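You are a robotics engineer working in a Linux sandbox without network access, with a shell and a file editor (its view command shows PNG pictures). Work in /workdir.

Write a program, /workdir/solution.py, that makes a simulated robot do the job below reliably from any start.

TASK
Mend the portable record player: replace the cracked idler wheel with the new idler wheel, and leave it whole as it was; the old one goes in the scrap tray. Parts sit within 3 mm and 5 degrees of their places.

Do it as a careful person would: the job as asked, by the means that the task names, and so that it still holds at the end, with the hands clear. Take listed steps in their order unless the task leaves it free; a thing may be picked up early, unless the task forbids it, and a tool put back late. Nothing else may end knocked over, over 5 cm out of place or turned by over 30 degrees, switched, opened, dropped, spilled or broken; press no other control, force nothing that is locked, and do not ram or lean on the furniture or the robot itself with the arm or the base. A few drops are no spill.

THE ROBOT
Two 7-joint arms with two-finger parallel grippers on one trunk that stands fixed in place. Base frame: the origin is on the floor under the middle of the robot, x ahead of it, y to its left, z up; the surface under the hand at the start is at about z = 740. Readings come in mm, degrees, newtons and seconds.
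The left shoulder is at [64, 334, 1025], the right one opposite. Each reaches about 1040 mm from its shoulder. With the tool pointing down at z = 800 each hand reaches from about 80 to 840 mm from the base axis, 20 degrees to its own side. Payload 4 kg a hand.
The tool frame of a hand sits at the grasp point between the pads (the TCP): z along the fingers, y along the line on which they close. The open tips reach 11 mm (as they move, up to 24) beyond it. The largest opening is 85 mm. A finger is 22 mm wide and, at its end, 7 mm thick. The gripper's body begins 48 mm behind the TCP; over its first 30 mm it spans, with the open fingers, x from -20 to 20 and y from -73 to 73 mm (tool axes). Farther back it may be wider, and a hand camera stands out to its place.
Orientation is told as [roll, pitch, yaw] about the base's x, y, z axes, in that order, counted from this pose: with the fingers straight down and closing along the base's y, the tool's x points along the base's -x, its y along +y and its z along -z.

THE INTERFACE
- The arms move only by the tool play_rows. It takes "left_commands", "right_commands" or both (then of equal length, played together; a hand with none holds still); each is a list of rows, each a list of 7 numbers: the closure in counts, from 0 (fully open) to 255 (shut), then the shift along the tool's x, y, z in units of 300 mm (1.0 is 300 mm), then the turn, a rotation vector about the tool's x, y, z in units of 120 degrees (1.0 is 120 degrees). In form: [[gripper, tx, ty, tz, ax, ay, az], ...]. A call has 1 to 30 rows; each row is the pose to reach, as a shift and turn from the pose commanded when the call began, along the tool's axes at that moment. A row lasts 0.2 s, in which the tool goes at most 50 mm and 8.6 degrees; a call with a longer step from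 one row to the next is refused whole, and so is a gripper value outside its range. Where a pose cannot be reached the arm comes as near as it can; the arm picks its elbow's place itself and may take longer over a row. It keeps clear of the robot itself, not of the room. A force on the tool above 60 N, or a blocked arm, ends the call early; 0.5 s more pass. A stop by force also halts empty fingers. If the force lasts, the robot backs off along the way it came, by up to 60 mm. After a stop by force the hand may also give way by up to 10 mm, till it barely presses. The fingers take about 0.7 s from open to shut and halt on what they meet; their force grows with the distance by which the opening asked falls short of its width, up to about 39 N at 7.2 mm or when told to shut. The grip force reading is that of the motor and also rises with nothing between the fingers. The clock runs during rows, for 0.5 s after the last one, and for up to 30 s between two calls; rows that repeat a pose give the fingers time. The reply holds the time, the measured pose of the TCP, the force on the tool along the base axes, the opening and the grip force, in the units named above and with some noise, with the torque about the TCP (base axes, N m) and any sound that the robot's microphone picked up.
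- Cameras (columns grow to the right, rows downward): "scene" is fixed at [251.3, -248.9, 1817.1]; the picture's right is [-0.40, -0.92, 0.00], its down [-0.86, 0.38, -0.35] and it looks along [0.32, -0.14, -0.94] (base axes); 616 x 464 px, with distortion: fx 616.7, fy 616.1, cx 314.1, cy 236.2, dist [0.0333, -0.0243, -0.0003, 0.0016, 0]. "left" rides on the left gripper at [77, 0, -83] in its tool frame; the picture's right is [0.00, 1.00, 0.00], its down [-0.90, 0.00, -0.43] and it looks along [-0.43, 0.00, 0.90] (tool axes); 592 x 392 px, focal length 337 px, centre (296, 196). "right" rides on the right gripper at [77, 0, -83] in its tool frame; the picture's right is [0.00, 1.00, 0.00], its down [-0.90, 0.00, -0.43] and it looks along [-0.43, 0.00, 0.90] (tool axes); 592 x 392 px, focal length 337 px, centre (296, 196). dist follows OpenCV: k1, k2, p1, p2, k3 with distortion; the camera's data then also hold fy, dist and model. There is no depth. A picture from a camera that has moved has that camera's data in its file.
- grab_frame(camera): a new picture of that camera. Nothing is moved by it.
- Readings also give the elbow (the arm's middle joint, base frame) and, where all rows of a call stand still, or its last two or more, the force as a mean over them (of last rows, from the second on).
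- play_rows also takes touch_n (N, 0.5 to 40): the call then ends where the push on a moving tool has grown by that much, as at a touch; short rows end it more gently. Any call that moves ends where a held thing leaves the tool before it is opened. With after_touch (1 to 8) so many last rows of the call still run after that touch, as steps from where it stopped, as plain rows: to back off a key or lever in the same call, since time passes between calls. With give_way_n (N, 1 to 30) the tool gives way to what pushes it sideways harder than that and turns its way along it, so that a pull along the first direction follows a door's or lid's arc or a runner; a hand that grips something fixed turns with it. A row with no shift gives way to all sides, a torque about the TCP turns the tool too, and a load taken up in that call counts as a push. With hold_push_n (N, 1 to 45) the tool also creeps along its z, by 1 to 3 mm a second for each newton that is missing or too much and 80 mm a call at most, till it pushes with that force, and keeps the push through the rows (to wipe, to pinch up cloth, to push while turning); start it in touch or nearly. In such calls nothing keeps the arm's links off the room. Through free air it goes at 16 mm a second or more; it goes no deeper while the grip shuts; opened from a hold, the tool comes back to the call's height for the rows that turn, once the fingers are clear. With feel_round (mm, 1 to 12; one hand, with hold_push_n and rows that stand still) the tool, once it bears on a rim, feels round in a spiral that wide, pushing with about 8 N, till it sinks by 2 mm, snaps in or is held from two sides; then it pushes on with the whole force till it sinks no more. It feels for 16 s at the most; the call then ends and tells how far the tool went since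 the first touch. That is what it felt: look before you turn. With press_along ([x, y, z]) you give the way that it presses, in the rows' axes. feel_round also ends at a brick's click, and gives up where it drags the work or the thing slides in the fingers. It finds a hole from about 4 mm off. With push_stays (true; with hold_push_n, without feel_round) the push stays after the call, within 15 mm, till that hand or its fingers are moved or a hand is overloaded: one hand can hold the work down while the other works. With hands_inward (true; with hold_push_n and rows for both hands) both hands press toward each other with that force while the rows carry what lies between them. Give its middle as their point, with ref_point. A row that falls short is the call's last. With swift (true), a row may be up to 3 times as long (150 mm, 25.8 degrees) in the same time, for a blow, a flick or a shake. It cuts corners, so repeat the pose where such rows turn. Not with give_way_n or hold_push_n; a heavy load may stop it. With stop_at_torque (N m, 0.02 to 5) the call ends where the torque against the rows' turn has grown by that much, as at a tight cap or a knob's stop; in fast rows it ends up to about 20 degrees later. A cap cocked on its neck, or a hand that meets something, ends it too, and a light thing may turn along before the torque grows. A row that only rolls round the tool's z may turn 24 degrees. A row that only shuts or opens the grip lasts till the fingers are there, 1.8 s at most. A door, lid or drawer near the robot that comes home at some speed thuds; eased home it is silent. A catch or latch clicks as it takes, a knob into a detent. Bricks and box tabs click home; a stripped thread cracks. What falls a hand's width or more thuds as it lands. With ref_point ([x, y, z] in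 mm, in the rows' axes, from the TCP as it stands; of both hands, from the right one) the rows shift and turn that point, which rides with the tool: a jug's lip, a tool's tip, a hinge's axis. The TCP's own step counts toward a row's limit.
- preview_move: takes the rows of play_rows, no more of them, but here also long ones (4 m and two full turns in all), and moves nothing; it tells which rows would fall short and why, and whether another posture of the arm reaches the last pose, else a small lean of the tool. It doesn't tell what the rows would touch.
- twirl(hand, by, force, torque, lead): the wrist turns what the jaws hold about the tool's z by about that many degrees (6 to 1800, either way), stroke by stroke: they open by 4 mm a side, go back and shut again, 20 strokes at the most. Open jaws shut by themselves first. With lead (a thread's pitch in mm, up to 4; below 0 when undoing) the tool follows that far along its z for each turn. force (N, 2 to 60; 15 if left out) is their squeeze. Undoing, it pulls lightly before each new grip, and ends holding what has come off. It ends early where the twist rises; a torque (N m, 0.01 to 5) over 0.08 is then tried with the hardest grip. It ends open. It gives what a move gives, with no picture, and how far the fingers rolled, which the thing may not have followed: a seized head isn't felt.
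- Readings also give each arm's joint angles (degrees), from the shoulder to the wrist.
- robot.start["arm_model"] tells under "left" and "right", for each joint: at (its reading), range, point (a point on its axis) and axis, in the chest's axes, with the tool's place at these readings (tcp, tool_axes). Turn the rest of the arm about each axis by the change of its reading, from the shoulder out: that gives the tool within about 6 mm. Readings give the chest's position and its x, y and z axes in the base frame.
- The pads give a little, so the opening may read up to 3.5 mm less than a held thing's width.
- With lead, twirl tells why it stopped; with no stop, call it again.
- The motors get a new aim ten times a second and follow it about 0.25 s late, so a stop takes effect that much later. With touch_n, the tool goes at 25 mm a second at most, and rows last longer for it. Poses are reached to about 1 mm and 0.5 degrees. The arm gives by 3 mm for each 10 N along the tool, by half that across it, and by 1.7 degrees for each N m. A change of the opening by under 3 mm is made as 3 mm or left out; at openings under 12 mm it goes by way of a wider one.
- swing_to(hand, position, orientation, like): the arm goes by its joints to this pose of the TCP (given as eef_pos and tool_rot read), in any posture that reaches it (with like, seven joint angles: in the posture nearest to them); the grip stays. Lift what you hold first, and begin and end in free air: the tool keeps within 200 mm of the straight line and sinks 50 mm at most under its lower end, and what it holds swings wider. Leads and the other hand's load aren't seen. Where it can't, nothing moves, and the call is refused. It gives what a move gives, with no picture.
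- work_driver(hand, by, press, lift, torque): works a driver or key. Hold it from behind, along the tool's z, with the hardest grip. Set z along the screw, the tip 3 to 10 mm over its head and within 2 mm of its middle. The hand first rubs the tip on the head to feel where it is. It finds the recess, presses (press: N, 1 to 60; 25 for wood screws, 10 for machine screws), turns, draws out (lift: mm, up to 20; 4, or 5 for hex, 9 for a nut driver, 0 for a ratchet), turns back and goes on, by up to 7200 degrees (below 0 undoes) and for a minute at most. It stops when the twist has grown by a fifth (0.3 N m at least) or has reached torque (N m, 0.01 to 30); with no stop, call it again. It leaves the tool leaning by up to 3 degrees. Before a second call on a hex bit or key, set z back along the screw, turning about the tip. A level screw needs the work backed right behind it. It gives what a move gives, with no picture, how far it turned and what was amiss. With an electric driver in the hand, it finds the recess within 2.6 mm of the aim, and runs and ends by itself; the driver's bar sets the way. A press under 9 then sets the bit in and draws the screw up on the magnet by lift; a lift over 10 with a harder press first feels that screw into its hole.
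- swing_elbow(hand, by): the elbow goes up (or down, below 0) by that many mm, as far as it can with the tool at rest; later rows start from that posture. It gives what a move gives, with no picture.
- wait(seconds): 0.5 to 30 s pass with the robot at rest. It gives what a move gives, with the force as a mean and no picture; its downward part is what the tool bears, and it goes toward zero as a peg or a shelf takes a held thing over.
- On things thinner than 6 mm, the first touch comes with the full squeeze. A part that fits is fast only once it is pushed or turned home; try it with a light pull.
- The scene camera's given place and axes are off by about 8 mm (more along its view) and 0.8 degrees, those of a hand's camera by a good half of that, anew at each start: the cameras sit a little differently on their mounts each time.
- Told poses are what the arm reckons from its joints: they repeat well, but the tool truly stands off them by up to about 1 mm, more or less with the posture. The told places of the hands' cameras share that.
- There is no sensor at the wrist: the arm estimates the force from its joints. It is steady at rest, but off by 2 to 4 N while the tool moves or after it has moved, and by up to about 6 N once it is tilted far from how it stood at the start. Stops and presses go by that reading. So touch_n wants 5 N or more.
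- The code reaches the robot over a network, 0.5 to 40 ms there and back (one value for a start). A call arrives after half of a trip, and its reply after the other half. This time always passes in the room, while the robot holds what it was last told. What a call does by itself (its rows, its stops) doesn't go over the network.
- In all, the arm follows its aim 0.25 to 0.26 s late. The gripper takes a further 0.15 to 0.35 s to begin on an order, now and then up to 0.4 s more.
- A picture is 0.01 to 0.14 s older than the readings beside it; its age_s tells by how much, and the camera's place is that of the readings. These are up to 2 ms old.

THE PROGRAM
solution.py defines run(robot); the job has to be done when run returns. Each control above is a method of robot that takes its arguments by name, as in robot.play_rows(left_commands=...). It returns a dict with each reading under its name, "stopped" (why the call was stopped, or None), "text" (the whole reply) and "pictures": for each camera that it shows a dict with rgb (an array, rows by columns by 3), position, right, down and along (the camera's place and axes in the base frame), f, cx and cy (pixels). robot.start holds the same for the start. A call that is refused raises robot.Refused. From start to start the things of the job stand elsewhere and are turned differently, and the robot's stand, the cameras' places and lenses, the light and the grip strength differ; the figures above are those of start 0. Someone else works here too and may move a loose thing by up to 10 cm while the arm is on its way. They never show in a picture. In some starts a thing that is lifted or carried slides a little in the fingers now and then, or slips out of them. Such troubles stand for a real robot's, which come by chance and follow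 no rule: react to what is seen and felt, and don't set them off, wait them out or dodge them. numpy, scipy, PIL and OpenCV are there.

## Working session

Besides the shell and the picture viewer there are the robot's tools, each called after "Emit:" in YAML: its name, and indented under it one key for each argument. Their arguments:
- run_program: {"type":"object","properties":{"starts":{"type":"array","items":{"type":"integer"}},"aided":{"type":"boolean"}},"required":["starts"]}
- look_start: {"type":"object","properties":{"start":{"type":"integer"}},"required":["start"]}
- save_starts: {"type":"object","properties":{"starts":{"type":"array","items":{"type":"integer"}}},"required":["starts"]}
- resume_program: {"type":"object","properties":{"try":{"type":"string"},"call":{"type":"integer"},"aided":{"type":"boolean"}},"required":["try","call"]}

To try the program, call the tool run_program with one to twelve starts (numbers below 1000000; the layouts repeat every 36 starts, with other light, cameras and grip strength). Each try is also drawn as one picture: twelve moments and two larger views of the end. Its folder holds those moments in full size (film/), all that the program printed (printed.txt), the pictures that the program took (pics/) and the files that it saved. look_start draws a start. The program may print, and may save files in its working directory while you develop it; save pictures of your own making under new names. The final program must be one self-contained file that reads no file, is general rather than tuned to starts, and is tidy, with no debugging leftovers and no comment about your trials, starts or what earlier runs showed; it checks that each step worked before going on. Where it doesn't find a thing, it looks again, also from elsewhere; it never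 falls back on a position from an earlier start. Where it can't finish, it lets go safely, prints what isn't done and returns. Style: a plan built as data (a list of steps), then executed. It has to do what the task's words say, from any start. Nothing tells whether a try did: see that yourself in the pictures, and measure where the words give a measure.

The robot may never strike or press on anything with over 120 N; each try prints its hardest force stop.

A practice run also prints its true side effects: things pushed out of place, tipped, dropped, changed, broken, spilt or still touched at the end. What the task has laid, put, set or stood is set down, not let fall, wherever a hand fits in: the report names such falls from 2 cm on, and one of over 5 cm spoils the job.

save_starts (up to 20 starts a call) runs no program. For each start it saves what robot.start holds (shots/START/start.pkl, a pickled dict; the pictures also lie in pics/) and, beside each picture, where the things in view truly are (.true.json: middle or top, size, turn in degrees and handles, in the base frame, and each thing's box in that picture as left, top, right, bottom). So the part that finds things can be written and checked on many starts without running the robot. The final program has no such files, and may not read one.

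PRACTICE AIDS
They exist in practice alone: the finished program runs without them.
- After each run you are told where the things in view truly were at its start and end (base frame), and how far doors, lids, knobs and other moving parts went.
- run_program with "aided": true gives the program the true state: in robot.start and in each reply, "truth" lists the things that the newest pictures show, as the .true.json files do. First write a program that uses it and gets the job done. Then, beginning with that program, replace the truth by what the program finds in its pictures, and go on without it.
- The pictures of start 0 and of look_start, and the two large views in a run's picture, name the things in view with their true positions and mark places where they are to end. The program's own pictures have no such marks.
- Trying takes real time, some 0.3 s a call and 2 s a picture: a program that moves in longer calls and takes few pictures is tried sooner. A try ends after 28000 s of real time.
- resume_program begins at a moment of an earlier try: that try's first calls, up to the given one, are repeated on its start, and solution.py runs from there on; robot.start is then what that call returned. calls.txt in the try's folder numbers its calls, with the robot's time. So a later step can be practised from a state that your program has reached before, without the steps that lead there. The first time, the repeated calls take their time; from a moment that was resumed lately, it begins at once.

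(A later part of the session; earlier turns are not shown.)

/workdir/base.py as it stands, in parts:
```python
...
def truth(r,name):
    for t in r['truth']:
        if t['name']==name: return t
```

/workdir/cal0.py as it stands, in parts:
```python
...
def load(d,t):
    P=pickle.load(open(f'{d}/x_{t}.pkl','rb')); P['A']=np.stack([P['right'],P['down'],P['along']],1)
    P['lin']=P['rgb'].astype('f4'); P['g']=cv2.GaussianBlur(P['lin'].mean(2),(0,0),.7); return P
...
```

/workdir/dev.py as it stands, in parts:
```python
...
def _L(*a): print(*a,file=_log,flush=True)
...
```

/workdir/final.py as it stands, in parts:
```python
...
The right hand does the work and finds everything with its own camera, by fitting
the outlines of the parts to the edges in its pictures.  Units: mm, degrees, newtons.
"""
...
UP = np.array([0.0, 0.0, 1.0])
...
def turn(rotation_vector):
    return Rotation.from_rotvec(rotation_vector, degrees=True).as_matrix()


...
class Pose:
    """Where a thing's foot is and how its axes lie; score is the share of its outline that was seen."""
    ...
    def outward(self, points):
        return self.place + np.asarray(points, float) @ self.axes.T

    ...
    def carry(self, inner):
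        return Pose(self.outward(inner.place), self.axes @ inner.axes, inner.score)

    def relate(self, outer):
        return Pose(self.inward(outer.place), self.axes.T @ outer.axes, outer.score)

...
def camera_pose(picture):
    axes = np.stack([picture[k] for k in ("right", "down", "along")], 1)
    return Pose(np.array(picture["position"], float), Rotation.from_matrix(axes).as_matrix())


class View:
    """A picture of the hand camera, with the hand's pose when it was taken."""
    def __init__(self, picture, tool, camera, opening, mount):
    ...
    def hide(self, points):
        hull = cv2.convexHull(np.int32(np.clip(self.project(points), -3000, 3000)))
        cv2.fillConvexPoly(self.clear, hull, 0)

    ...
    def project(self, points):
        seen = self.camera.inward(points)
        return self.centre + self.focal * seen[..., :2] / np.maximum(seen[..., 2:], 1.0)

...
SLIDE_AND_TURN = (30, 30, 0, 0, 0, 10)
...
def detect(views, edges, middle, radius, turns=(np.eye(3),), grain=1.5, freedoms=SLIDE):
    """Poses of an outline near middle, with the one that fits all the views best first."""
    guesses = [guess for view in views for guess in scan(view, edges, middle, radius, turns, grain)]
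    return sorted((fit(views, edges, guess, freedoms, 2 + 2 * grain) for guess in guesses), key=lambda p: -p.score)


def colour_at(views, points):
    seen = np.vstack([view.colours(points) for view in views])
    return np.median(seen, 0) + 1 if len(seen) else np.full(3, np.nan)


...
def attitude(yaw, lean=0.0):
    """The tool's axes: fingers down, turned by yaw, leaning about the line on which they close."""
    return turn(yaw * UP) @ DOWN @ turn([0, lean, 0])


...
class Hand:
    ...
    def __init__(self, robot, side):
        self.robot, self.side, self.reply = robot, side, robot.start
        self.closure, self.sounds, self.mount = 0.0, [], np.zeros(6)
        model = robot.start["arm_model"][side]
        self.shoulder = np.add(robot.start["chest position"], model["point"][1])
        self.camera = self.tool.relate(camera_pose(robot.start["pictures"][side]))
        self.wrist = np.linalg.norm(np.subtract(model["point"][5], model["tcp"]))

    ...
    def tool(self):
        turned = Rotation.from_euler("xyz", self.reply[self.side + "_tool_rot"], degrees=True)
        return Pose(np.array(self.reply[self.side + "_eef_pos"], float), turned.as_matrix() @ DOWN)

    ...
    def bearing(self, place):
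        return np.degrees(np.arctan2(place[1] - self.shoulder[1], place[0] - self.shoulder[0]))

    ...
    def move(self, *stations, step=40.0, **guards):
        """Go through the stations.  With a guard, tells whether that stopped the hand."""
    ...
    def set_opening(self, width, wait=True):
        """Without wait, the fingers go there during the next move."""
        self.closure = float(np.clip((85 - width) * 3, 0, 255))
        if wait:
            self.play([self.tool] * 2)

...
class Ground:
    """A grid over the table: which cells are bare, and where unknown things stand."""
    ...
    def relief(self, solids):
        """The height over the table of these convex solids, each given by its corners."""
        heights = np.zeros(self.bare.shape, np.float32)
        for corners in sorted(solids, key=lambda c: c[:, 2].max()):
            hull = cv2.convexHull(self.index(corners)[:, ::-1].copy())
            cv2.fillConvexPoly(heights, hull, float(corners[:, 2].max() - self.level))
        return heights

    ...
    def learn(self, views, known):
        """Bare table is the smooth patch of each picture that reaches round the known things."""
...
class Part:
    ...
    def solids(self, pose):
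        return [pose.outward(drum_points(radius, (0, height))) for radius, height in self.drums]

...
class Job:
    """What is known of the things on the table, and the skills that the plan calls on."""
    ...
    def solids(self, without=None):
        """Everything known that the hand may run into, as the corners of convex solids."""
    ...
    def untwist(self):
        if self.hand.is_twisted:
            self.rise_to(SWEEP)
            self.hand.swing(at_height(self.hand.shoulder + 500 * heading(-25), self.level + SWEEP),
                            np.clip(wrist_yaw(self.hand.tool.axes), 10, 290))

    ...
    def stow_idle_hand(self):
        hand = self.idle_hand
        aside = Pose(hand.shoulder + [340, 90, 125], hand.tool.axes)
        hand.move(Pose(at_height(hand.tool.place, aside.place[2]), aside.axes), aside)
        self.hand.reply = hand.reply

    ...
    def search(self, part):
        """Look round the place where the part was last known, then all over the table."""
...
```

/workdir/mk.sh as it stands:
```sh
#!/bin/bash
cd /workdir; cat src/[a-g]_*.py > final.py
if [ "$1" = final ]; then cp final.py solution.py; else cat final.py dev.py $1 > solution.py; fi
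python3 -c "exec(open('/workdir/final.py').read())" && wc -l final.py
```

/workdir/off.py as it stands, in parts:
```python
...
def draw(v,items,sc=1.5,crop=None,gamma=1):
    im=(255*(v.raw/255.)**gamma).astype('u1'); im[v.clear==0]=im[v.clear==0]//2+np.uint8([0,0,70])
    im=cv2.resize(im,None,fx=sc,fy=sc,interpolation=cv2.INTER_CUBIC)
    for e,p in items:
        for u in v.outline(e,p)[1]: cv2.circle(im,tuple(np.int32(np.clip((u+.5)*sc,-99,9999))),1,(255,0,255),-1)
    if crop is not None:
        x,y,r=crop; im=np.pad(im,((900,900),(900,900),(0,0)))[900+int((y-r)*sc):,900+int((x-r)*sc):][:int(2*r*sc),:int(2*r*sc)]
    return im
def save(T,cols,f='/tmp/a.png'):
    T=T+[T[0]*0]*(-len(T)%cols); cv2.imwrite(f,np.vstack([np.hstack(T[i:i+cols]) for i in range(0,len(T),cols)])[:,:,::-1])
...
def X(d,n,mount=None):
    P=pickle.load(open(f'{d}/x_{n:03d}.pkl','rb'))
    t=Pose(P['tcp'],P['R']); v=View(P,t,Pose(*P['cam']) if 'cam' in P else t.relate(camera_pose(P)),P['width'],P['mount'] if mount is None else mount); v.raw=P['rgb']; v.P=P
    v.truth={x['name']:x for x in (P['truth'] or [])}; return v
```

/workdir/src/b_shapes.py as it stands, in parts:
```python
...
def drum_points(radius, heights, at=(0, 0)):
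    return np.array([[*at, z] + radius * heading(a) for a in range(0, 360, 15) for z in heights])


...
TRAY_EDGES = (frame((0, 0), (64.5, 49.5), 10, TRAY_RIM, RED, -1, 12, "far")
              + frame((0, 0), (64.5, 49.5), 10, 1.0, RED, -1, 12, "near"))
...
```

```bash
cd /workdir && cat > t12.py <<'E'
from off import *
T=[]
for n in (43,44,45,49,50,51,46,47,48,52):
    v=X('runs/013_start7',n); v.clear[:]=1; c=np.array(v.truth['spindle cap']['centre']); u=v.project(c)
    r=int(max(20,22*337/np.linalg.norm(c-v.camera.place)))
    im=cv2.resize(draw(v,[],4,(u[0],u[1],r),gamma=.55),(300,300)); T.append(im)
save(T,5)
E
python3 t12.py; sed -n '/bring platter table/,/bring old wheel/p' runs/013_start3/log.txt | cut -c1-200 | grep -v untwist | head -70; grep -B8 -A3 slid runs/013_start{1,7,5,10}/log.txt -h | cut -c1-170
```

```text
  > bring platter table
  > take platter
      play 119.5 13  [ 649.9 -393.7  938.9] 51 w 57.6 F [-1.6, -1.0, -0.8] J [   5   44   24   62  -17   77 -113]  
  > follow platter
      look 17 [ 649.9 -393.7  938.9] 
     platter [ 650.3 -395.3  817.5] 0.94  [651.0, -394.0, 835.0]
      play 122.7 13 {'touch_n': 9} [ 650.9 -395.1  889.4] 50 w 57.6 F [-1.8, 0.1, 0.4] J [   5   47   23   66  -18   70 -112]  
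  > follow platter
      look 18 [ 650.9 -395.1  889.4] 
     platter [ 650.2 -395.2  817.5] 0.94  [651.0, -394.0, 835.0]
      play 124.8 7 {'touch_n': 9} [ 650.7 -395.2  864.3] 50 w 57.6 F [1.1, -0.5, 0.6] J [   5   49   23   68  -18   67 -111]  
      play 126.3 2  [ 650.  -395.7  864.6] 50 w 37.2 F [-1.2, 0.1, -0.4] J [   5   48   23   69  -18   66 -111]  
      look 19 [ 650.  -395.7  864.6] 
      play 130.3 17  [ 650.3 -395.8  900. ] 50 w 37.2 F [-0.9, 0.2, -4.8] J [   5   46   23   66  -18   71 -112]  
     hold [-0.5  0.  47.1] 0.93
  > put_on_table platter
      play 131.4 28  [ 625.3 -395.4  934.7] 50 w 0.0 F [0.6, 0.3, -2.4] J [   6   41   24   70  -16   72 -112] stopped in row 4 (right hand): the held thing left the tool; the commanded pose is now th
  X put_on_table the arm was stopped: stopped in row 4 (right hand): the held thing left the tool; the commanded pose is now the measured one
  X bring the arm was stopped: stopped in row 4 (right hand): the held thing left the tool; the commanded pose is now the measured one
  > recover
      play 132.3 2  [ 625.2 -395.4  934.9] 50 w 0.0 F [0.9, 0.2, -0.9] J [   6   41   24   70  -16   72 -112]  
      play 133.9 2  [ 625.2 -395.4  934.8] 50 w 47.2 F [1.0, 0.3, -1.0] J [   6   41   24   70  -16   72 -112]  
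      play 135.0 3  [ 625.2 -395.3  934.8] 50 w 47.2 F [0.8, 0.1, -0.9] J [   6   41   24   70  -16   72 -112]  
  > bring platter table
  > search platter
      play 136.6 5  [ 624.9 -395.1 1039.5] 50 w 85.2 F [-0.5, -1.7, -0.5] J [   5   38   25   56  -15   88 -114]  
      play 138.9 9  [ 668.1 -380.  1039.3] 19 w 85.2 F [-0.7, 0.5, 0.9] J [   5   46   31   41  -22   97 -146]  
      look 20 [ 668.1 -380.  1039.3] 
      play 143.1 18  [ 605.  -356.  1039.6] 119 w 85.2 F [-0.2, -0.8, 1.4] J [  2  34  11  61  -6  86 -54]  
      look 21 [ 605.  -356.  1039.6] 
      play 147.3 18  [ 590.6 -422.8 1040.1] 219 w 85.2 F [0.2, -0.6, 1.1] J [-15  33 -10  63   6  84  45]  
      look 22 [ 590.6 -422.8 1040.1] 
  > pick_out platter [ 625.9 -394.9  887.8] 240
     platter [ 650.5 -395.4  817.5] 0.92  [651.0, -395.0, 835.0]
  > take platter
      play 156.3 23  [ 647.9 -396.3  942.4] 57 w 57.1 F [0.5, -0.4, 1.2] J [   5   44   26   62  -18   77 -105]  
      play 157.7 4  [ 650.1 -395.9  940.1] 51 w 57.1 F [-1.2, -1.6, -0.2] J [   6   45   27   62  -20   77 -111]  
  > follow platter
      look 23 [ 650.1 -395.9  940.1] 
     platter [ 650.4 -395.4  817.5] 0.94  [651.0, -395.0, 835.0]
      play 160.9 13 {'touch_n': 9} [ 650.5 -396.1  889.2] 50 w 57.1 F [0.5, 0.1, -1.0] J [   6   47   27   67  -21   70 -110]  
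  > follow platter
      look 24 [ 650.5 -396.1  889.2] 
     platter [ 650.3 -395.5  817.5] 0.92  [651.0, -395.0, 835.0]
      play 163.0 7 {'touch_n': 9} [ 650.4 -395.   864.8] 50 w 57.1 F [-1.3, 1.1, 0.5] J [   6   49   26   69  -21   67 -110]  
      play 164.3 2  [ 650.3 -394.9  864.7] 50 w 37.2 F [-1.1, 1.2, 0.8] J [   6   49   26   69  -21   67 -110]  
      look 25 [ 650.3 -394.9  864.7] 
      play 168.3 17  [ 650.  -395.3  899.5] 50 w 36.8 F [0.7, -1.7, -5.4] J [   6   47   27   66  -20   72 -110]  
     hold [ 0.4 -0.  47.2] 0.91
  > put_on_table platter
      play 174.5 28  [527.8 -15.2 876.8] 50 w 36.8 F [-1.5, -1.0, -2.4] J [  47   44   26   76  -20   65 -150]  
      look 26 [527.8 -15.2 876.8] held err [ 0.5  0.5 -4.6] tilt 0/0.2
  > check_hold
  slid platter [ 0.1 -0.1  4.7] 0.1
      play 178.9 19 {'touch_n': 9} [528.6 -15.7 803.2] 49 w 36.8 F [0.7, -0.7, -4.3] J [  46   50   23   79  -21   55 -149]  
      play 181.7 15 {'touch_n': 6.0} [528.5 -15.6 791.8] 49 w 36.8 F [-0.6, -0.9, -2.9] J [  46   50   22   80  -22   53 -149] stopped in row 11 (right hand): the force on  
  > release 739.5
      play 183.0 2  [528.5 -15.6 791.9] 49 w 47.2 F [-0.2, -0.4, -0.5] J [  46   50   22   80  -22   53 -149]  
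      play 185.2 8  [528.7 -15.7 831.9] 49 w 47.2 F [-1.5, -2.2, -1.2] J [  46   47   24   78  -20   58 -150]  
  > follow platter
      look 27 [528.7 -15.7 831.9] 
     platter [528.4 -16.4 739.5] 0.98  [529.0, -15.0, 757.0]
  > bring old wheel tray
      play 159.2 2  [ 529.6 -465.9  845.6] 53 w 43.2 F [2.1, -1.4, 0.9] J [ 18  49  60  96 -47  64 -72]  
      look 24 [ 529.6 -465.9  845.6] 
      play 163.2 17  [ 529.6 -465.9  880.4] 53 w 43.2 F [0.5, 0.2, -1.2] J [ 19  46  62  93 -43  68 -74]  
     hold [ 0.4 -0.2 24.1] 0.94
  > put_in_tray old wheel
      play 169.1 27  [ 608.1 -829.5  886.4] 10 w 42.4 F [0.9, 1.0, -0.3] J [ -37   69   54   28  -62   88 -111]  
      look 25 [ 608.1 -829.5  886.4] held err [-7.  -1.9 -3.2] tilt 14/13.5
  > check_hold
  slid old wheel [ 4.   0.  -1.8] 0.3
  > tray_in [ 622.4 -835.7  742. ] 12
     (array([ 624.3, -831.7,  742. ]), 120, np.float64(0.52))
      play 173.1 17 {'touch_n': 9} [ 619.8 -832.2  818.8] 10 w 42.4 F [0.9, -1.8, 1.3] J [ -36   74   52   30  -62   82 -109]  
--
      play 225.5 2  [495.8 -88.  789.1] 55 w 36.7 F [1.0, -0.1, 1.2] J [  59   52   51   96  -48   56 -115]  
      look 35 [495.8 -88.  789.1] 
      play 227.7 8  [496.  -87.7 823.9] 55 w 36.7 F [0.5, -0.3, -4.9] J [  60   49   53   95  -44   59 -118]  
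     hold [ 0.3 -0.  47.1] 0.93
  > put_on_player platter
      play 233.7 27  [ 583.1 -450.3  924.7] 52 w 36.7 F [1.7, -0.5, -3.9] J [ 16  45  56  79 -37  75 -86]  
      look 36 [ 583.1 -450.3  924.7] held err [-1.  -1.5 -5.6] tilt 0/0.3
  > check_hold
  slid platter [ 0.1 -0.1  3. ] 0.1
      play 235.1 4 {'touch_n': 9} [ 583.8 -449.1  910.7] 52 w 36.7 F [1.2, 1.0, -2.8] J [ 16  46  55  80 -38  73 -86]  
      play 236.8 6 {'touch_n': 9} [ 583.2 -449.3  901.4] 52 w 36.7 F [-0.3, 0.2, -2.4] J [ 16  46  54  81 -38  72 -86]  
      play 242.3 26 {'touch_n': 8} [ 582.6 -449.4  870.7] 52 w 36.7 F [0.9, -0.6, -0.8] J [ 15  48  53  84 -40  68 -84] stopped in row 25 (right hand): the force on  
--
      play 197.9 2  [ 569.7 -134.8  763.1] 96 w 42.9 F [-0.8, -1.7, 1.5] J [ 26  50   9  85 -10  46 -97]  
      look 30 [ 569.7 -134.8  763.1] 
      play 200.1 8  [ 570.1 -135.   797.8] 96 w 42.9 F [1.3, -0.3, -1.1] J [ 26  47  10  84  -9  50 -97]  
     hold [-0.2  0.1 23.7] 0.99
  > put_on_player new wheel
      play 205.6 25  [ 472.7 -388.6  885.1] 95 w 42.5 F [-0.8, 1.3, 0.6] J [  3  26  16 107 -10  49 -67]  
      look 31 [ 472.7 -388.6  885.1] held err [ 0.4 -1.7  3.1] tilt 1/0.4
  > check_hold
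  slid new wheel [ 1.5  0.  -3.2] 0.4
      play 207.4 6 {'touch_n': 9} [ 473.6 -387.5  864.4] 96 w 42.5 F [-1.8, -0.7, -0.3] J [  4  28  16 108 -10  46 -67]  
      play 209.2 6 {'touch_n': 9} [ 473.  -386.8  855.3] 95 w 42.5 F [1.9, 0.8, 0.2] J [  3  29  16 109 -11  43 -67]  
      play 212.4 16 {'touch_n': 8} [ 473.5 -387.4  840.1] 95 w 42.5 F [0.3, -0.6, 2.2] J [  2  30  14 110 -10  41 -67] stopped in row 14 (right hand): the force on  
--
      play 94.0 2  [ 595.  -490.9  879.6] 122 w 21.6 F [-0.9, 0.4, 0.9] J [-14  42   6  76  -5  62 -38]  
      look 14 [ 595.  -490.9  879.6] 
      play 97.9 17  [ 595.1 -490.9  915.2] 122 w 21.6 F [-0.1, 0.2, -0.8] J [-13  40   6  73  -4  67 -38]  ['heard: pop']
     hold [-0.  -0.3 27.1] 0.76
  > put_on_table cap
      play 102.5 20  [ 696.3 -308.4  856.2] 117 w 21.6 F [0.8, 1.0, 1.5] J [  5  54   8  55  -6  71 -61]  
      look 15 [ 696.3 -308.4  856.2] held err [ 0.5 -0.8  0.4] tilt 0/0.2
  > check_hold
  slid cap [ 0.5 -0.1 -0. ] 0.0
      play 107.1 20 {'touch_n': 9} [ 695.2 -307.7  777.8] 117 w 21.6 F [-0.5, 0.2, 0.6] J [  5  59   7  60  -7  61 -60]  
      play 110.1 15 {'touch_n': 6.0} [ 695.4 -307.6  767.2] 117 w 21.6 F [-0.7, -0.6, 0.7] J [  5  60   7  61  -8  60 -60] stopped in row 12 (right hand): the force on  
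  > release 739.5
--
      play 261.0 2  [ 500.1 -328.2  767.4] 36 w 21.2 F [0.4, -0.2, 0.9] J [  11   41   16  108  -20   34 -126]  
      look 40 [ 500.1 -328.2  767.4] 
      play 263.2 8  [ 499.7 -328.   802.1] 36 w 21.2 F [0.8, 0.0, 0.7] J [  12   37   18  107  -18   38 -127]  
     hold [ 0.   0.1 27.1] 0.87
  > put_on_player cap
      play 268.1 22  [ 634.8 -482.1  921.7] 34 w 21.2 F [-0.6, -0.3, 0.5] J [  -4   45   24   64  -18   74 -120]  
      look 41 [ 634.8 -482.1  921.7] held err [ 0.2 -0.  -0.1] tilt 0/0.2
  > check_hold
  slid cap [-0.7 -0.   0. ] 0.0
      play 269.7 5 {'touch_n': 9} [ 635.  -482.2  903.4] 34 w 21.2 F [0.6, -0.2, 0.5] J [  -4   46   24   66  -18   72 -119]  
      play 271.4 6 {'touch_n': 9} [ 635.1 -482.2  894.4] 34 w 21.2 F [1.3, -0.4, 0.9] J [  -4   47   24   66  -18   70 -119]  
      play 274.9 15 {'touch_n': 8} [ 635.2 -481.9  881.4] 34 w 21.2 F [1.2, -1.0, 1.8] J [  -4   48   23   67  -18   68 -118] stopped in row 15 (right hand): the force on
```

View /tmp/a.png

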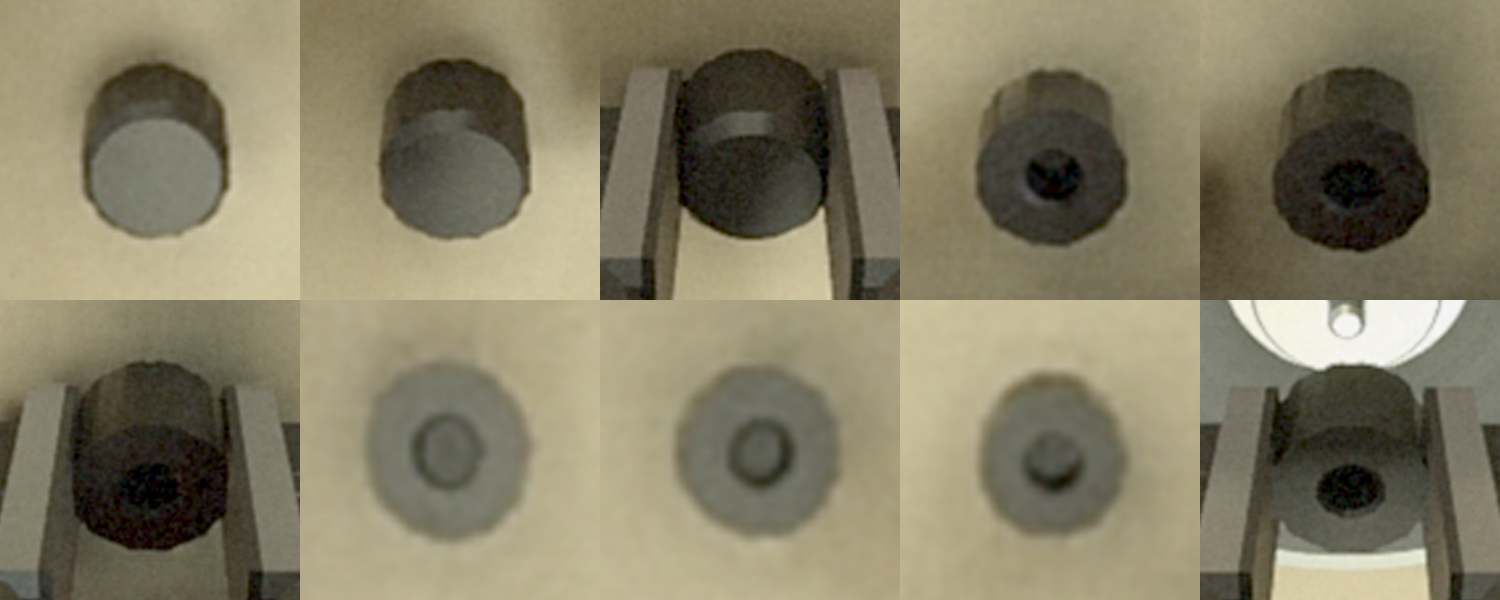

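```bash
cd /workdir && cat >> off.py <<'E'
import re
def world(d):
    """job state after the survey, rebuilt from a run's log"""
    L=open(d+'/log.txt').read(); num=lambda s: np.array([float(x) for x in re.findall(r'-?\d+\.?\d*',s)])
    P=pickle.load(open(f'{d}/x_014.pkl','rb'))
    j=Job.__new__(Job); S=pickle.load(open('/workdir/shots/0/start.pkl','rb'))
    class R: start=S
    j.__init__(R); j.hand.mount=P['mount']; j.player=Pose(*P['player']); j.level=j.player.place[2]
    for n,(p,a) in P['parts'].items(): j.parts[n].pose=Pose(p,a); j.parts[n].lost=False
    t=num(re.search(r'tray_in.*\n\s+\(array(.*), np',L).group(1)); j.tray=Pose(t[:3],turn(t[3]*UP))
    j.first_views=[X(d,n,P['mount']) for n in range(5)]
    j.ground=Ground(j.level); j.ground.learn(j.first_views,j.solids()); return j
def mapim(j):
    g=j.ground; im=np.zeros(g.bare.shape+(3,),np.uint8)+70; im[g.bare]=(220,200,150); im[g.strange]=(150,0,0)
    h=g.relief(j.solids()); im[h>0]=np.stack([0*h,h*1.5,255+0*h],-1)[h>0].astype('u1'); return np.ascontiguousarray(im[::-1,::-1])
E
cat > t12.py <<'E'
from off import *
T=[]
for d in sorted(glob.glob('runs/013*')):
    j=world(d); im=mapim(j); cv2.putText(im,d[9:]+' %.1f'%j.level,(5,20),0,.6,(255,255,255),2); T.append(im)
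save(T,4)
E
python3 t12.py; for s in 6 12; do sed -n '/> put_in_tray/,/> release/p' runs/013_start$s/log.txt | grep -A1 -E "tray_in|look" | grep -v -E "play|^--" | cut -c1-150|head -40; done
```

```text
      look 25 [ 539.9 -728.2  877.4] held err [-0.1  0.1  0.4] tilt 0/0.2
  > check_hold
  > tray_in [ 539.3 -728.   739.6] 12
     None
      look 26 [ 572.4 -712.2 1038.5] held err [-0.5  0.3  0.3] tilt 0/0.1
  > check_hold
      look 27 [ 524.3 -685.1 1040.4] held err [-0.2 -0.   0.4] tilt 1/0.4
  > check_hold
      look 28 [ 499.9 -750.4 1039.4] held err [1.1 0.4 0.4] tilt 0/0.4
  > check_hold
  > tray_in [ 539.3 -728.   739.6] 200
     (array([ 538.9, -727.2,  739.6]), 113, np.float64(0.97))
      look 29 [ 538.6 -727.3  878.3] held err [0.3 0.2 0.5] tilt 0/0.3
  > check_hold
  > tray_in [ 538.9 -727.2  739.6] 12
     None
      look 30 [ 572.4 -711.5 1039.3] held err [-0.5  0.6  0.5] tilt 0/0.2
  > check_hold
      look 31 [ 524.4 -684.5 1039.8] held err [ 0.6 -0.6  0. ] tilt 0/0.0
  > check_hold
      look 32 [ 499.7 -749.8 1039.2] held err [ 0.4 -0.2  0.6] tilt 0/0.1
  > check_hold
  > tray_in [ 538.9 -727.2  739.6] 200
     (array([ 538.9, -727.2,  739.6]), 113, np.float64(1.0))
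      look 33 [ 538.5 -727.6  878.5] held err [ 0.5 -0.4  0.3] tilt 0/0.3
  > check_hold
  > tray_in [ 538.9 -727.2  739.6] 12
     None
      look 34 [ 572.3 -711.8 1039.5] held err [-0.5 -0.2  0.3] tilt 0/0.2
  > check_hold
      look 35 [ 523.1 -684.5 1039.5] held err [-0.1 -0.6  0.3] tilt 0/0.1
  > check_hold
      look 36 [ 500.1 -749.8 1040.3] held err [-0.  -0.2  0.5] tilt 0/0.1
  > check_hold
  > tray_in [ 538.9 -727.2  739.6] 200
     (array([ 538.9, -727.4,  739.6]), 113, np.float64(1.0))
      look 37 [ 538.  -727.3  877.8] held err [-0.1  0.2 -0. ] tilt 0/0.4
  > check_hold
  > tray_in [ 538.9 -727.4  739.6] 12
     (array([ 539.9, -727.3,  739.6]), 112, np.float64(0.78))
      look 25 [ 629.9 -762.8  880.1] held err [ 0.1 -0.3  0.5] tilt 8/7.7
  > check_hold
  > tray_in [ 632.4 -764.6  739.4] 12
     None
      look 26 [ 584.8 -693.2 1038.9] held err [-0.1 -0.9 -0.2] tilt 1/0.5
  > check_hold
      look 27 [ 581.3 -698.  1039.7] held err [-0.1 -0.3 -0. ] tilt 1/0.6
  > check_hold
      look 28 [ 544.8 -745.4 1039.2] held err [ 0.5 -0.3  0.5] tilt 1/0.6
  > check_hold
  > tray_in [ 632.4 -764.6  739.4] 200
     (array([ 632.5, -764.1,  739.4]), 54, np.float64(0.88))
      look 29 [ 631.5 -761.5  880.8] held err [ 0.4 -0.6 -0.2] tilt 8/7.8
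  > check_hold
  > tray_in [ 632.5 -764.1  739.4] 12
     (array([ 633. , -765. ,  739.4]), 54, np.float64(0.81))
      look 30 [ 631.5 -762.5  815.1] held err [ 0.5 -0.7  0.5] tilt 8/7.4
  > check_hold
  > tray_in [ 633.  -765.   739.4] 12
     (array([ 633.2, -765. ,  739.4]), 54, np.float64(0.79))
```

View /tmp/a.png

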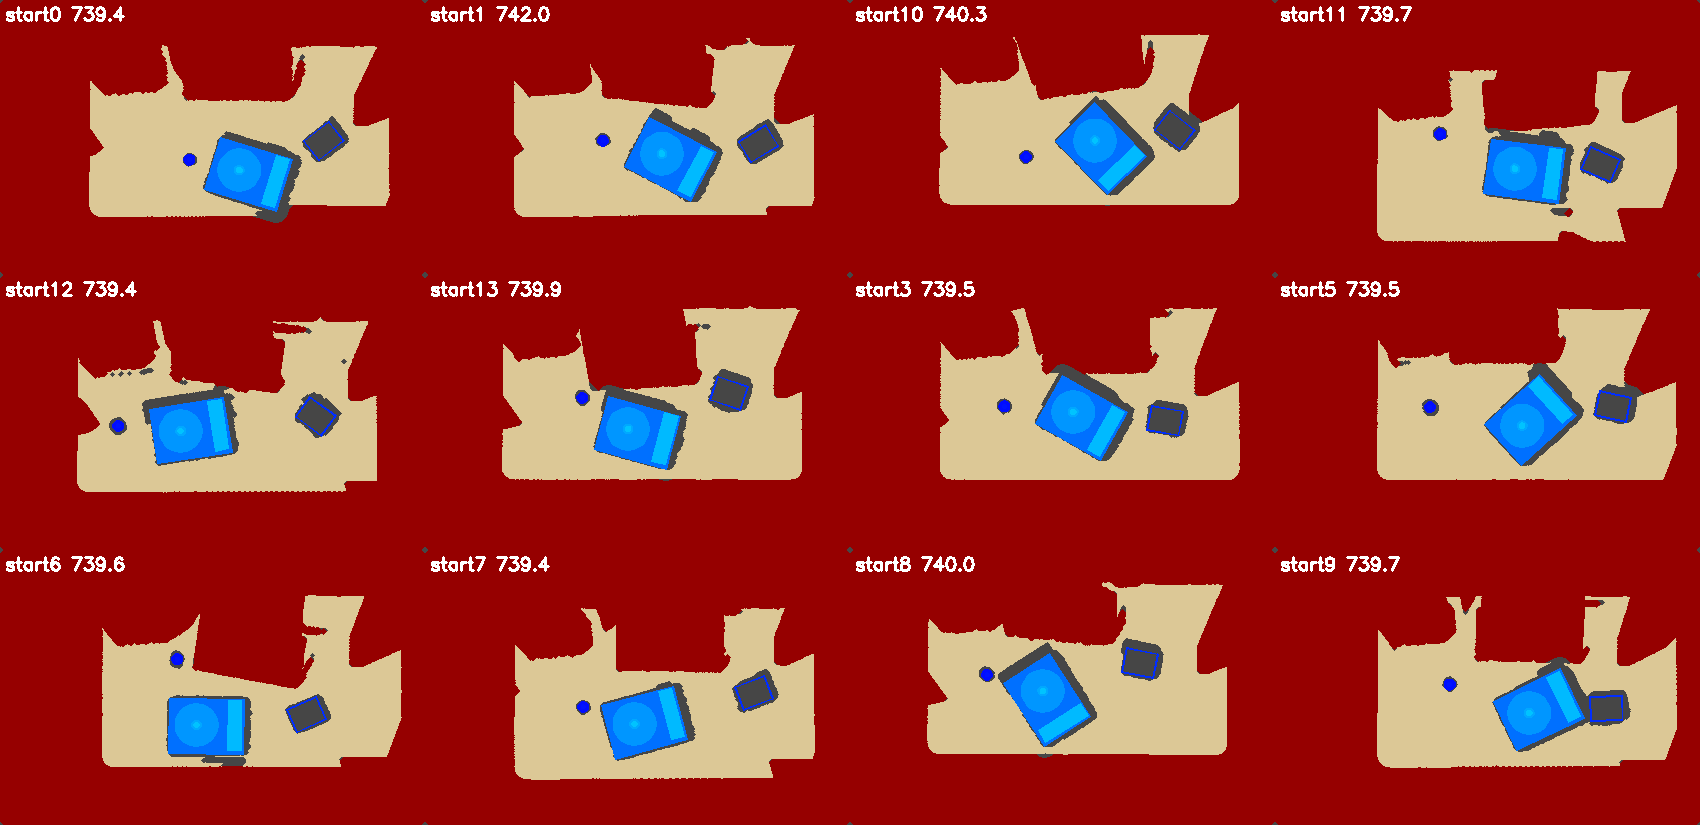

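```bash
cd /workdir && grep -A4 "> feel_top" runs/013_start1/log.txt | cut -c1-200; sed -n '/press_cap_home/,$p' runs/013_start1/log.txt | cut -c1-150 | head -16; grep -h -A3 "> feel_top.* 20" runs/013*/log.txt | grep touch_n | cut -c1-125; cat > t12.py <<'E'
from off import *
T=[]
for d,n in (('runs/013_start6',25),('runs/013_start12',25)):
    j=world(d); v=X(d,n); h=v.P['held']
    for c in j.parts[h[0]].solids(v.tool.carry(Pose(h[1],h[2]))): v.hide(c)
    f=detect([v],TRAY_EDGES,j.tray.place,12,[j.tray.axes],4,SLIDE_AND_TURN); print([(p.place,p.score,colour_at([v],p.outward(drum_points(32,(4,))))) for p in f]); T.append(draw(v,[(TRAY_EDGES,f[0])],1.3))
save(T,2)
E
python3 t12.py
```

```text
  > feel_top [ 583.3 -449.6  869.6] 20
      play 53.4 22  [ 582.4 -449.3  914. ] 52 w 0.0 F [1.9, -0.2, -0.1] J [ 19  49  63  80 -43  77 -82]  
      play 57.0 30 {'touch_n': 6.0} [ 583.1 -449.6  895.7] 52 w 0.0 F [0.2, 0.4, 1.7] J [ 19  50  63  82 -45  76 -81] stopped in row 15 (right hand): the force on  
      play 57.9 2 {'touch_n': 20} [ 583.1 -449.6  895.6] 52 w 0.0 F [-0.5, 0.7, 4.9] J [ 19  50  63  82 -45  76 -81]  
  > player_in [ 583.3 -449.6  820. ] 6
--
  > feel_top [ 583.7 -448.3  871.6] 8
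      play 275.6 5  [ 583.5 -449.1  903.3] 52 w 0.0 F [1.0, -0.6, 0.2] J [ 15  46  53  81 -37  72 -86]  
      play 277.8 14 {'touch_n': 6.0} [ 584.6 -448.9  896.8] 52 w 0.0 F [0.6, -0.7, 1.5] J [ 15  46  53  81 -38  72 -86] stopped in row 9 (right hand): the force on t 
      play 278.7 2 {'touch_n': 20} [ 584.6 -449.   896.8] 52 w 0.0 F [-0.1, -0.6, 4.3] J [ 15  46  53  81 -38  71 -86]  
      play 279.9 3 {'touch_n': 20} [ 584.6 -449.   896.7] 52 w 0.0 F [-1.1, -0.4, 7.8] J [ 15  46  53  81 -38  71 -86]  
  > press_cap_home
  > bring cap player
  > feel_top [ 583.7 -448.3  871.6] 8
      play 275.6 5  [ 583.5 -449.1  903.3] 52 w 0.0 F [1.0, -0.6, 0.2] J [ 15  46  53  81 -37  72 -86]  
      play 277.8 14 {'touch_n': 6.0} [ 584.6 -448.9  896.8] 52 w 0.0 F [0.6, -0.7, 1.5] J [ 15  46  53  81 -38  72 -86] stopped in row 9 (right hand):
      play 278.7 2 {'touch_n': 20} [ 584.6 -449.   896.8] 52 w 0.0 F [-0.1, -0.6, 4.3] J [ 15  46  53  81 -38  71 -86]  
      play 279.9 3 {'touch_n': 20} [ 584.6 -449.   896.7] 52 w 0.0 F [-1.1, -0.4, 7.8] J [ 15  46  53  81 -38  71 -86]  
      play 281.0 3 {'touch_n': 20} [ 584.5 -449.   896.6] 52 w 0.0 F [-1.3, -1.0, 12.4] J [ 15  46  53  81 -38  71 -86]  
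      play 282.1 3 {'touch_n': 20} [ 584.5 -449.   896.5] 52 w 0.0 F [-2.6, -0.5, 17.5] J [ 15  46  53  81 -38  71 -86]  
      play 283.3 3 {'touch_n': 20} [ 584.6 -449.1  896.3] 52 w 0.0 F [-3.7, -0.2, 22.3] J [ 15  46  53  81 -38  71 -86]  
      play 284.4 3 {'touch_n': 20} [ 584.3 -448.8  895.4] 52 w 0.0 F [-4.5, 0.2, 25.8] J [ 15  46  53  81 -38  71 -86]  ['heard: snap']
      play 286.5 8  [ 584.1 -448.3  920. ] 52 w 0.0 F [1.2, -0.3, -1.7] J [ 15  45  54  79 -36  74 -88]  
  SHORT [ 584.3 -448.8  935.4] ["right joints allow a turn about the tool's z of: [100.0, -330.0]"]
      play 287.5 2  [ 584.2 -449.5  935.4] 52 w 0.0 F [1.0, -0.2, -1.9] J [ 15  44  54  78 -35  76 -88]  
  > check_and_withdraw
      play 289.0 5  [ 583.2 -449.4  937.2] 52 w 85.3 F [1.9, -0.5, 1.1] J [ 16  43  54  78 -35  76 -88]  
      play 57.3 30 {'touch_n': 6.0} [ 516.9 -459.4  893.1] 63 w 0.0 F [0.0, -0.3, 2.7] J [ -5  31  17  95 -10  55 -92] stoppe
      play 58.2 2 {'touch_n': 20} [ 516.9 -459.4  893. ] 63 w 0.0 F [-1.1, -0.1, 6.5] J [ -5  31  17  95 -11  55 -92]  
      play 57.0 30 {'touch_n': 6.0} [ 583.1 -449.6  895.7] 52 w 0.0 F [0.2, 0.4, 1.7] J [ 19  50  63  82 -45  76 -81] stopped
      play 57.9 2 {'touch_n': 20} [ 583.1 -449.6  895.6] 52 w 0.0 F [-0.5, 0.7, 4.9] J [ 19  50  63  82 -45  76 -81]  
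      play 57.0 30 {'touch_n': 6.0} [ 636.  -481.9  893.9] 34 w 0.0 F [0.2, -1.2, 2.1] J [  -7   46   17   66  -14   69 -122]
      play 57.9 2 {'touch_n': 20} [ 636.1 -481.9  893.9] 34 w 0.0 F [-0.2, -1.2, 4.4] J [  -7   46   17   66  -14   69 -122] 
      play 56.4 30 {'touch_n': 6.0} [ 523.4 -461.5  893.3] 72 w 0.0 F [1.2, -0.1, 0.4] J [  1  33  26  94 -17  57 -76] stoppe
      play 57.3 2 {'touch_n': 20} [ 523.4 -461.5  893.3] 72 w 0.0 F [0.5, 0.1, 3.6] J [  1  33  26  94 -17  57 -76]  
      play 53.8 30 {'touch_n': 6.0} [ 573.8 -225.1  893.1] 89 w 0.0 F [0.7, 0.3, 1.4] J [ 25  38  23  84 -16  61 -90] stopped
      play 54.7 2 {'touch_n': 20} [ 573.7 -225.1  893. ] 89 w 0.0 F [0.2, -0.1, 4.1] J [ 25  38  23  84 -16  61 -89]  
      play 55.0 30 {'touch_n': 6.0} [ 582.  -314.4  893.6] 65 w 0.0 F [0.0, -1.1, -0.1] J [   7   37    9   84   -6   60 -112
      play 56.0 2 {'touch_n': 20} [ 582.2 -314.5  893.5] 65 w 0.0 F [-0.8, -1.0, 3.3] J [   7   37    9   84   -6   60 -112] 
      play 58.1 30 {'touch_n': 6.0} [ 650.4 -395.1  893.2] 51 w 0.0 F [-0.1, -0.5, 0.7] J [   3   46   20   66  -16   70 -113
      play 59.0 2 {'touch_n': 20} [ 650.4 -395.1  893.1] 51 w 0.0 F [-0.6, -0.4, 2.9] J [   3   46   20   66  -16   70 -113] 
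      play 54.5 30 {'touch_n': 6.0} [ 595.8 -491.   893.1] 122 w 0.0 F [-1.0, -0.1, 2.3] J [-14  41   6  75  -4  64 -38] stop
      play 55.5 2 {'touch_n': 20} [ 595.8 -491.   893.1] 122 w 0.0 F [-1.5, 0.1, 5.1] J [-14  41   6  75  -4  64 -38]  
      play 56.6 30 {'touch_n': 6.0} [ 497.5 -287.6  893.3] 79 w 0.0 F [-1.1, -0.9, 1.7] J [ 24  29  26 102 -15  53 -91] stopp
      play 57.5 2 {'touch_n': 20} [ 497.5 -287.6  893.2] 79 w 0.0 F [-1.8, -0.9, 5.2] J [ 24  29  26 102 -16  53 -91]  
      play 56.5 30 {'touch_n': 6.0} [ 501.6 -340.2  893.1] 96 w 0.0 F [-0.3, 0.0, 0.8] J [  1  28   4 101  -3  52 -80] stoppe
      play 57.4 2 {'touch_n': 20} [ 501.6 -340.3  893. ] 96 w 0.0 F [-1.2, -0.1, 4.4] J [  1  28   4 101  -3  52 -80]  
      play 55.6 30 {'touch_n': 6.0} [ 634.1 -272.9  893.6] 23 w 0.0 F [2.2, 1.5, 1.9] J [  28   49   46   71  -35   74 -139] 
      play 58.9 30 {'touch_n': 6.0} [ 546.2 -519.1  893.3] 106 w 0.0 F [-0.6, 1.9, 0.4] J [-17  37   8  84  -5  60 -48] stopp
      play 59.8 2 {'touch_n': 20} [ 546.2 -519.1  893.3] 106 w 0.0 F [-1.2, 1.9, 3.3] J [-17  36   8  84  -5  60 -49]  
[(array([ 539.62, -727.86,  739.6 ]), np.float64(0.8333333333333334), array([255.52, 166.93, 109.77], dtype=float32))]
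[(array([ 633.33, -765.28,  739.4 ]), np.float64(0.8387096774193549), array([255.37, 162.16, 100.13], dtype=float32))]
```

View /tmp/a.png

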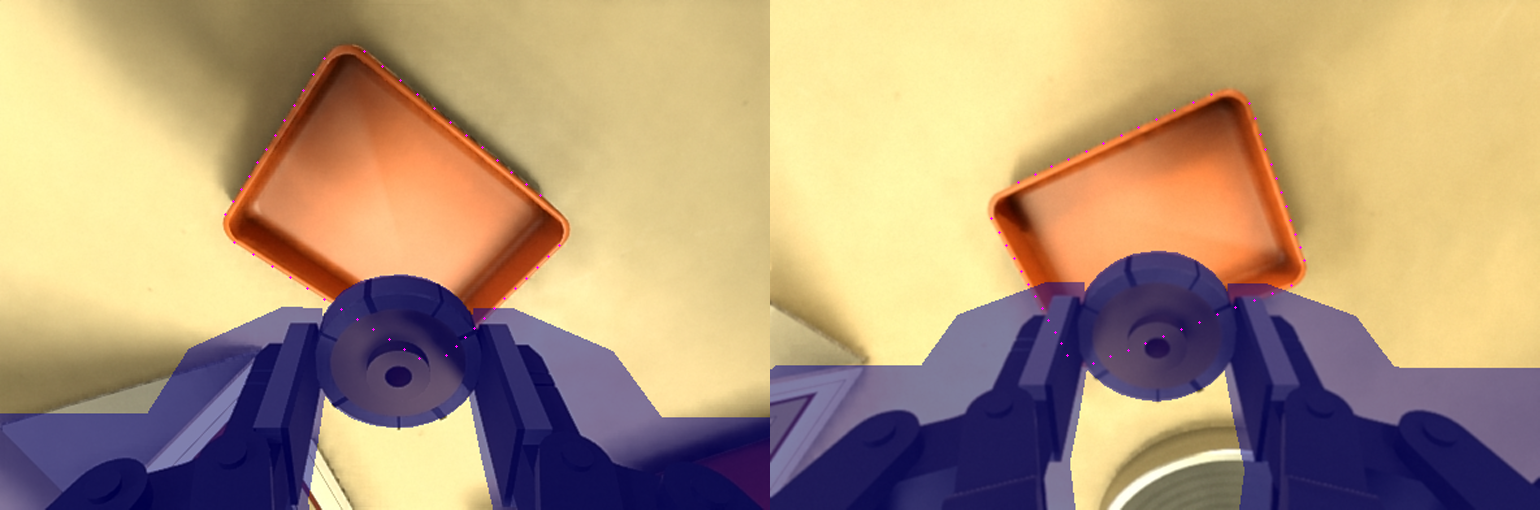

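```bash
cd /workdir && cat > e6.py <<'E'

def run(robot):
    job=Job(robot); h=job.hand; l=job.idle_hand; job.stow_idle_hand(); job.untwist()
    print('wrist',h.wrist,h.shoulder, [ (j) for j in robot.start['arm_model']['right']['range']])
    h.set_opening(22,wait=False); h.move(Pose(np.array([480.,-250,1000]),attitude(0)))
    r=robot.swing_to(hand='left',position=[500,130,1100],orientation=[-90,0,0])
    P=dict(robot.grab_frame(camera='left')['pictures']['left']); P.update(tcp=h.tool.place,R=h.tool.axes); _pk.dump(P,open('g0.pkl','wb'))
    h.move(Pose(np.array([480.,-150,1000]),attitude(0)))
    P=dict(robot.grab_frame(camera='left')['pictures']['left']); P.update(tcp=h.tool.place,R=h.tool.axes); _pk.dump(P,open('g1.pkl','wb'))
    h.move(Pose(np.array([480.,-150,1000]),attitude(90)))
    P=dict(robot.grab_frame(camera='left')['pictures']['left']); P.update(tcp=h.tool.place,R=h.tool.axes); _pk.dump(P,open('g2.pkl','wb'))
    robot.swing_to(hand='left',position=[400,424,1150],orientation=[0,0,0])
    first=True
    for spot in ([450,-150],[550,-100],[480,0],[620,-200],[480,-700]):
        for yaw in range(0,301,30):
            h.move(Pose(np.array([*spot,1000.]),attitude(yaw))) if 15<yaw-h.bearing(spot)<330 else None
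            if not 15<yaw-h.bearing(spot)<330: continue
            poses=[Pose(np.array([*spot,770.]),attitude(yaw,le)) for le in (0,-20,-40,-55,-65,-40,0,20,35,45)]
            steps=[h.tool.relate(p) for p in poses]
            rows=[[0,*(s.place/300),*(Rotation.from_matrix(s.axes).as_rotvec(degrees=True)/120)] for s in steps]
            r=robot.preview_move(right_commands=np.array(rows).tolist())
            if first: print(r.keys(),r['text']); first=False
            _L(spot,yaw,round(yaw-h.bearing(spot)),r['text'].replace('\n',' | '))
E
./mk.sh e6.py
```

```text
1119 final.py
```

Emit:
run_program:
  starts: [3]
  aided: true

```text
start 3: the program ran to its end; ended at 154 s after 109 calls; force stops 0; side effects: none; picture: runs/014_start3/film.png
truly, at the start (base frame, mm): portable record player middle [627.0, -427.0, 801.0], turned -120.0 degrees; new idler wheel middle [672.0, -118.0, 746.0], turned 19.0 degrees; silver platter middle [651.0, -394.0, 835.0], turned -120.0 degrees; spindle cap middle [651.0, -394.0, 861.0], turned -120.0 degrees; idler scrap top [616.0, -761.0, 744.0], turned -100.0 degrees
truly, at the end (base frame, mm): portable record player middle [627.0, -427.0, 801.0], turned -120.0 degrees; new idler wheel middle [672.0, -118.0, 746.0], turned 19.0 degrees; silver platter middle [651.0, -394.0, 835.0], turned -120.0 degrees; spindle cap middle [651.0, -394.0, 861.0], turned -120.0 degrees; idler scrap top [616.0, -761.0, 744.0], turned -100.0 degrees; scrap tray middle [616.0, -761.0, 755.0], turned -100.0 degrees
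wrist 309.5006462028795 [  59.7 -335.5 1024.9] [[-175.0, 175.0], [-126.0, 126.0], [-175.0, 175.0], [2.0, 145.0], [-175.0, 175.0], [-117.0, 117.0], [-175.0, 175.0]]
dict_keys(['stopped', 'text', 'every row is in reach', 'truth', 'pictures']) every row is in reach
```

```bash
cd /workdir && grep -v "play" runs/014_start3/log.txt | cut -c1-420 | head -70; cat > t12.py <<'E'
from off import *
T=[]
for g in ('g0','g1','g2'):
    P=pickle.load(open(f'runs/014_start3/{g}.pkl','rb')); t=Pose(P['tcp'],P['R']); v=View(P,t,t.relate(camera_pose(P)),22,np.zeros(6)); v.raw=P['rgb']; v.clear[:]=1
    im=draw(v,[],1.7,gamma=.7)
    ax=0 if g!='g2' else 1
    for a in range(-60,141,20):
        for z in range(-200,41,20):
            p=np.zeros(3); p[ax]=a; p[2]=z
            u=v.project(t.outward(p)); cv2.circle(im,tuple(np.int32((u+.5)*1.7)),3 if a%100==0 and z%100==0 else 1,(255,0,255),-1)
    T.append(im)
save(T,2)
E
python3 t12.py
```

```text
  > untwist
[450, -150] 60 35 every row is in reach
[450, -150] 90 65 every row is in reach
[450, -150] 120 95 every row is in reach
[450, -150] 150 125 every row is in reach
[450, -150] 180 155 right hand would fall short: row 5 (row 5: joint 6 at its end (1 is at the shoulder); short by 0.0 mm and 4.0 degrees; another posture of the arm reaches the last pose)
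[450, -150] 210 185 right hand would fall short: row 5, 10 (row 5: joint 6 at its end (1 is at the shoulder); short by 2.0 mm and 8.0 degrees; no clear posture reaches the last pose from here; it does with the tool turned by [9.0, 5.0, 11.0] degrees about the base axes)
[450, -150] 240 215 every row is in reach
[450, -150] 270 245 every row is in reach
[450, -150] 300 275 every row is in reach
[550, -100] 60 34 every row is in reach
[550, -100] 90 64 every row is in reach
[550, -100] 120 94 every row is in reach
[550, -100] 150 124 right hand would fall short: row 5 (row 5: joint 6 at its end (1 is at the shoulder); short by 2.0 mm and 6.0 degrees; another posture of the arm reaches the last pose)
[550, -100] 180 154 right hand would fall short: row 4, 5, 6 (row 4: joint 6 at its end (1 is at the shoulder); short by 0.0 mm and 15.0 degrees; another posture of the arm reaches the last pose)
[550, -100] 210 184 right hand would fall short: row 4, 5, 6 (row 4: joint 6 at its end (1 is at the shoulder); short by 2.0 mm and 18.0 degrees; another posture of the arm reaches the last pose)
[550, -100] 240 214 right hand would fall short: row 4, 5, 6 (row 4: joint 6 at its end (1 is at the shoulder); short by 1.0 mm and 11.0 degrees; another posture of the arm reaches the last pose)
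[550, -100] 270 244 every row is in reach
[550, -100] 300 274 every row is in reach
[480, 0] 60 21 right hand would fall short: row 10 (row 10: joint 6 at its end (1 is at the shoulder); short by 0.0 mm and 4.0 degrees; no clear posture reaches the last pose from here; it does with the tool turned by [13.0, -7.0, 0.0] degrees about the base axes)
[480, 0] 90 51 every row is in reach
[480, 0] 120 81 every row is in reach
[480, 0] 150 111 every row is in reach
[480, 0] 180 141 right hand would fall short: row 4, 5, 6 (row 4: joint 6 at its end (1 is at the shoulder); short by 0.0 mm and 8.0 degrees; another posture of the arm reaches the last pose)
[480, 0] 210 171 right hand would fall short: row 4, 5, 6 (row 4: joint 6 at its end (1 is at the shoulder); short by 2.0 mm and 17.0 degrees; another posture of the arm reaches the last pose)
[480, 0] 240 201 right hand would fall short: row 4, 5, 6 (row 4: joint 6 at its end (1 is at the shoulder); short by 1.0 mm and 14.0 degrees; another posture of the arm reaches the last pose)
[480, 0] 270 231 right hand would fall short: row 5 (row 5: joint 6 at its end (1 is at the shoulder); short by 3.0 mm and 7.0 degrees; another posture of the arm reaches the last pose)
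[480, 0] 300 261 every row is in reach
[620, -200] 30 16 right hand would fall short: row 9, 10 (row 9: joint 6 at its end (1 is at the shoulder); short by 0.0 mm and 3.0 degrees; no clear posture reaches the last pose from here; it does with the tool turned by [15.0, -26.0, 0.0] degrees about the base axes)
[620, -200] 60 46 every row is in reach
[620, -200] 90 76 every row is in reach
[620, -200] 120 106 every row is in reach
[620, -200] 150 136 right hand would fall short: row 4, 5, 6 (row 4: joint 6 at its end (1 is at the shoulder); short by 0.0 mm and 16.0 degrees; another posture of the arm reaches the last pose)
[620, -200] 180 166 right hand would fall short: row 3, 4, 5, 6 (row 3: joint 6 at its end (1 is at the shoulder); short by 1.0 mm and 8.0 degrees; another posture of the arm reaches the last pose)
[620, -200] 210 196 right hand would fall short: row 3, 4, 5, 6 (row 3: joint 6 at its end (1 is at the shoulder); short by 2.0 mm and 7.0 degrees; another posture of the arm reaches the last pose)
[620, -200] 240 226 right hand would fall short: row 4, 5, 6 (row 4: joint 6 at its end (1 is at the shoulder); short by 1.0 mm and 12.0 degrees; another posture of the arm reaches the last pose)
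[620, -200] 270 256 every row is in reach
[620, -200] 300 286 every row is in reach
[480, -700] 0 41 every row is in reach
[480, -700] 30 71 every row is in reach
[480, -700] 60 101 every row is in reach
[480, -700] 90 131 right hand would fall short: row 4, 5, 6 (row 4: joint 6 at its end (1 is at the shoulder); short by 0.0 mm and 8.0 degrees; another posture of the arm reaches the last pose)
[480, -700] 120 161 right hand would fall short: row 3, 4, 5, 6 (row 3: joint 6 at its end (1 is at the shoulder); short by 0.0 mm and 5.0 degrees; another posture of the arm reaches the last pose)
[480, -700] 150 191 right hand would fall short: row 3, 4, 5, 6 (row 3: joint 6 at its end (1 is at the shoulder); short by 0.0 mm and 6.0 degrees; another posture of the arm reaches the last pose)
[480, -700] 180 221 right hand would fall short: row 4, 5, 6 (row 4: joint 6 at its end (1 is at the shoulder); short by 2.0 mm and 12.0 degrees; another posture of the arm reaches the last pose)
[480, -700] 210 251 every row is in reach
[480, -700] 240 281 every row is in reach
[480, -700] 270 311 every row is in reach
```

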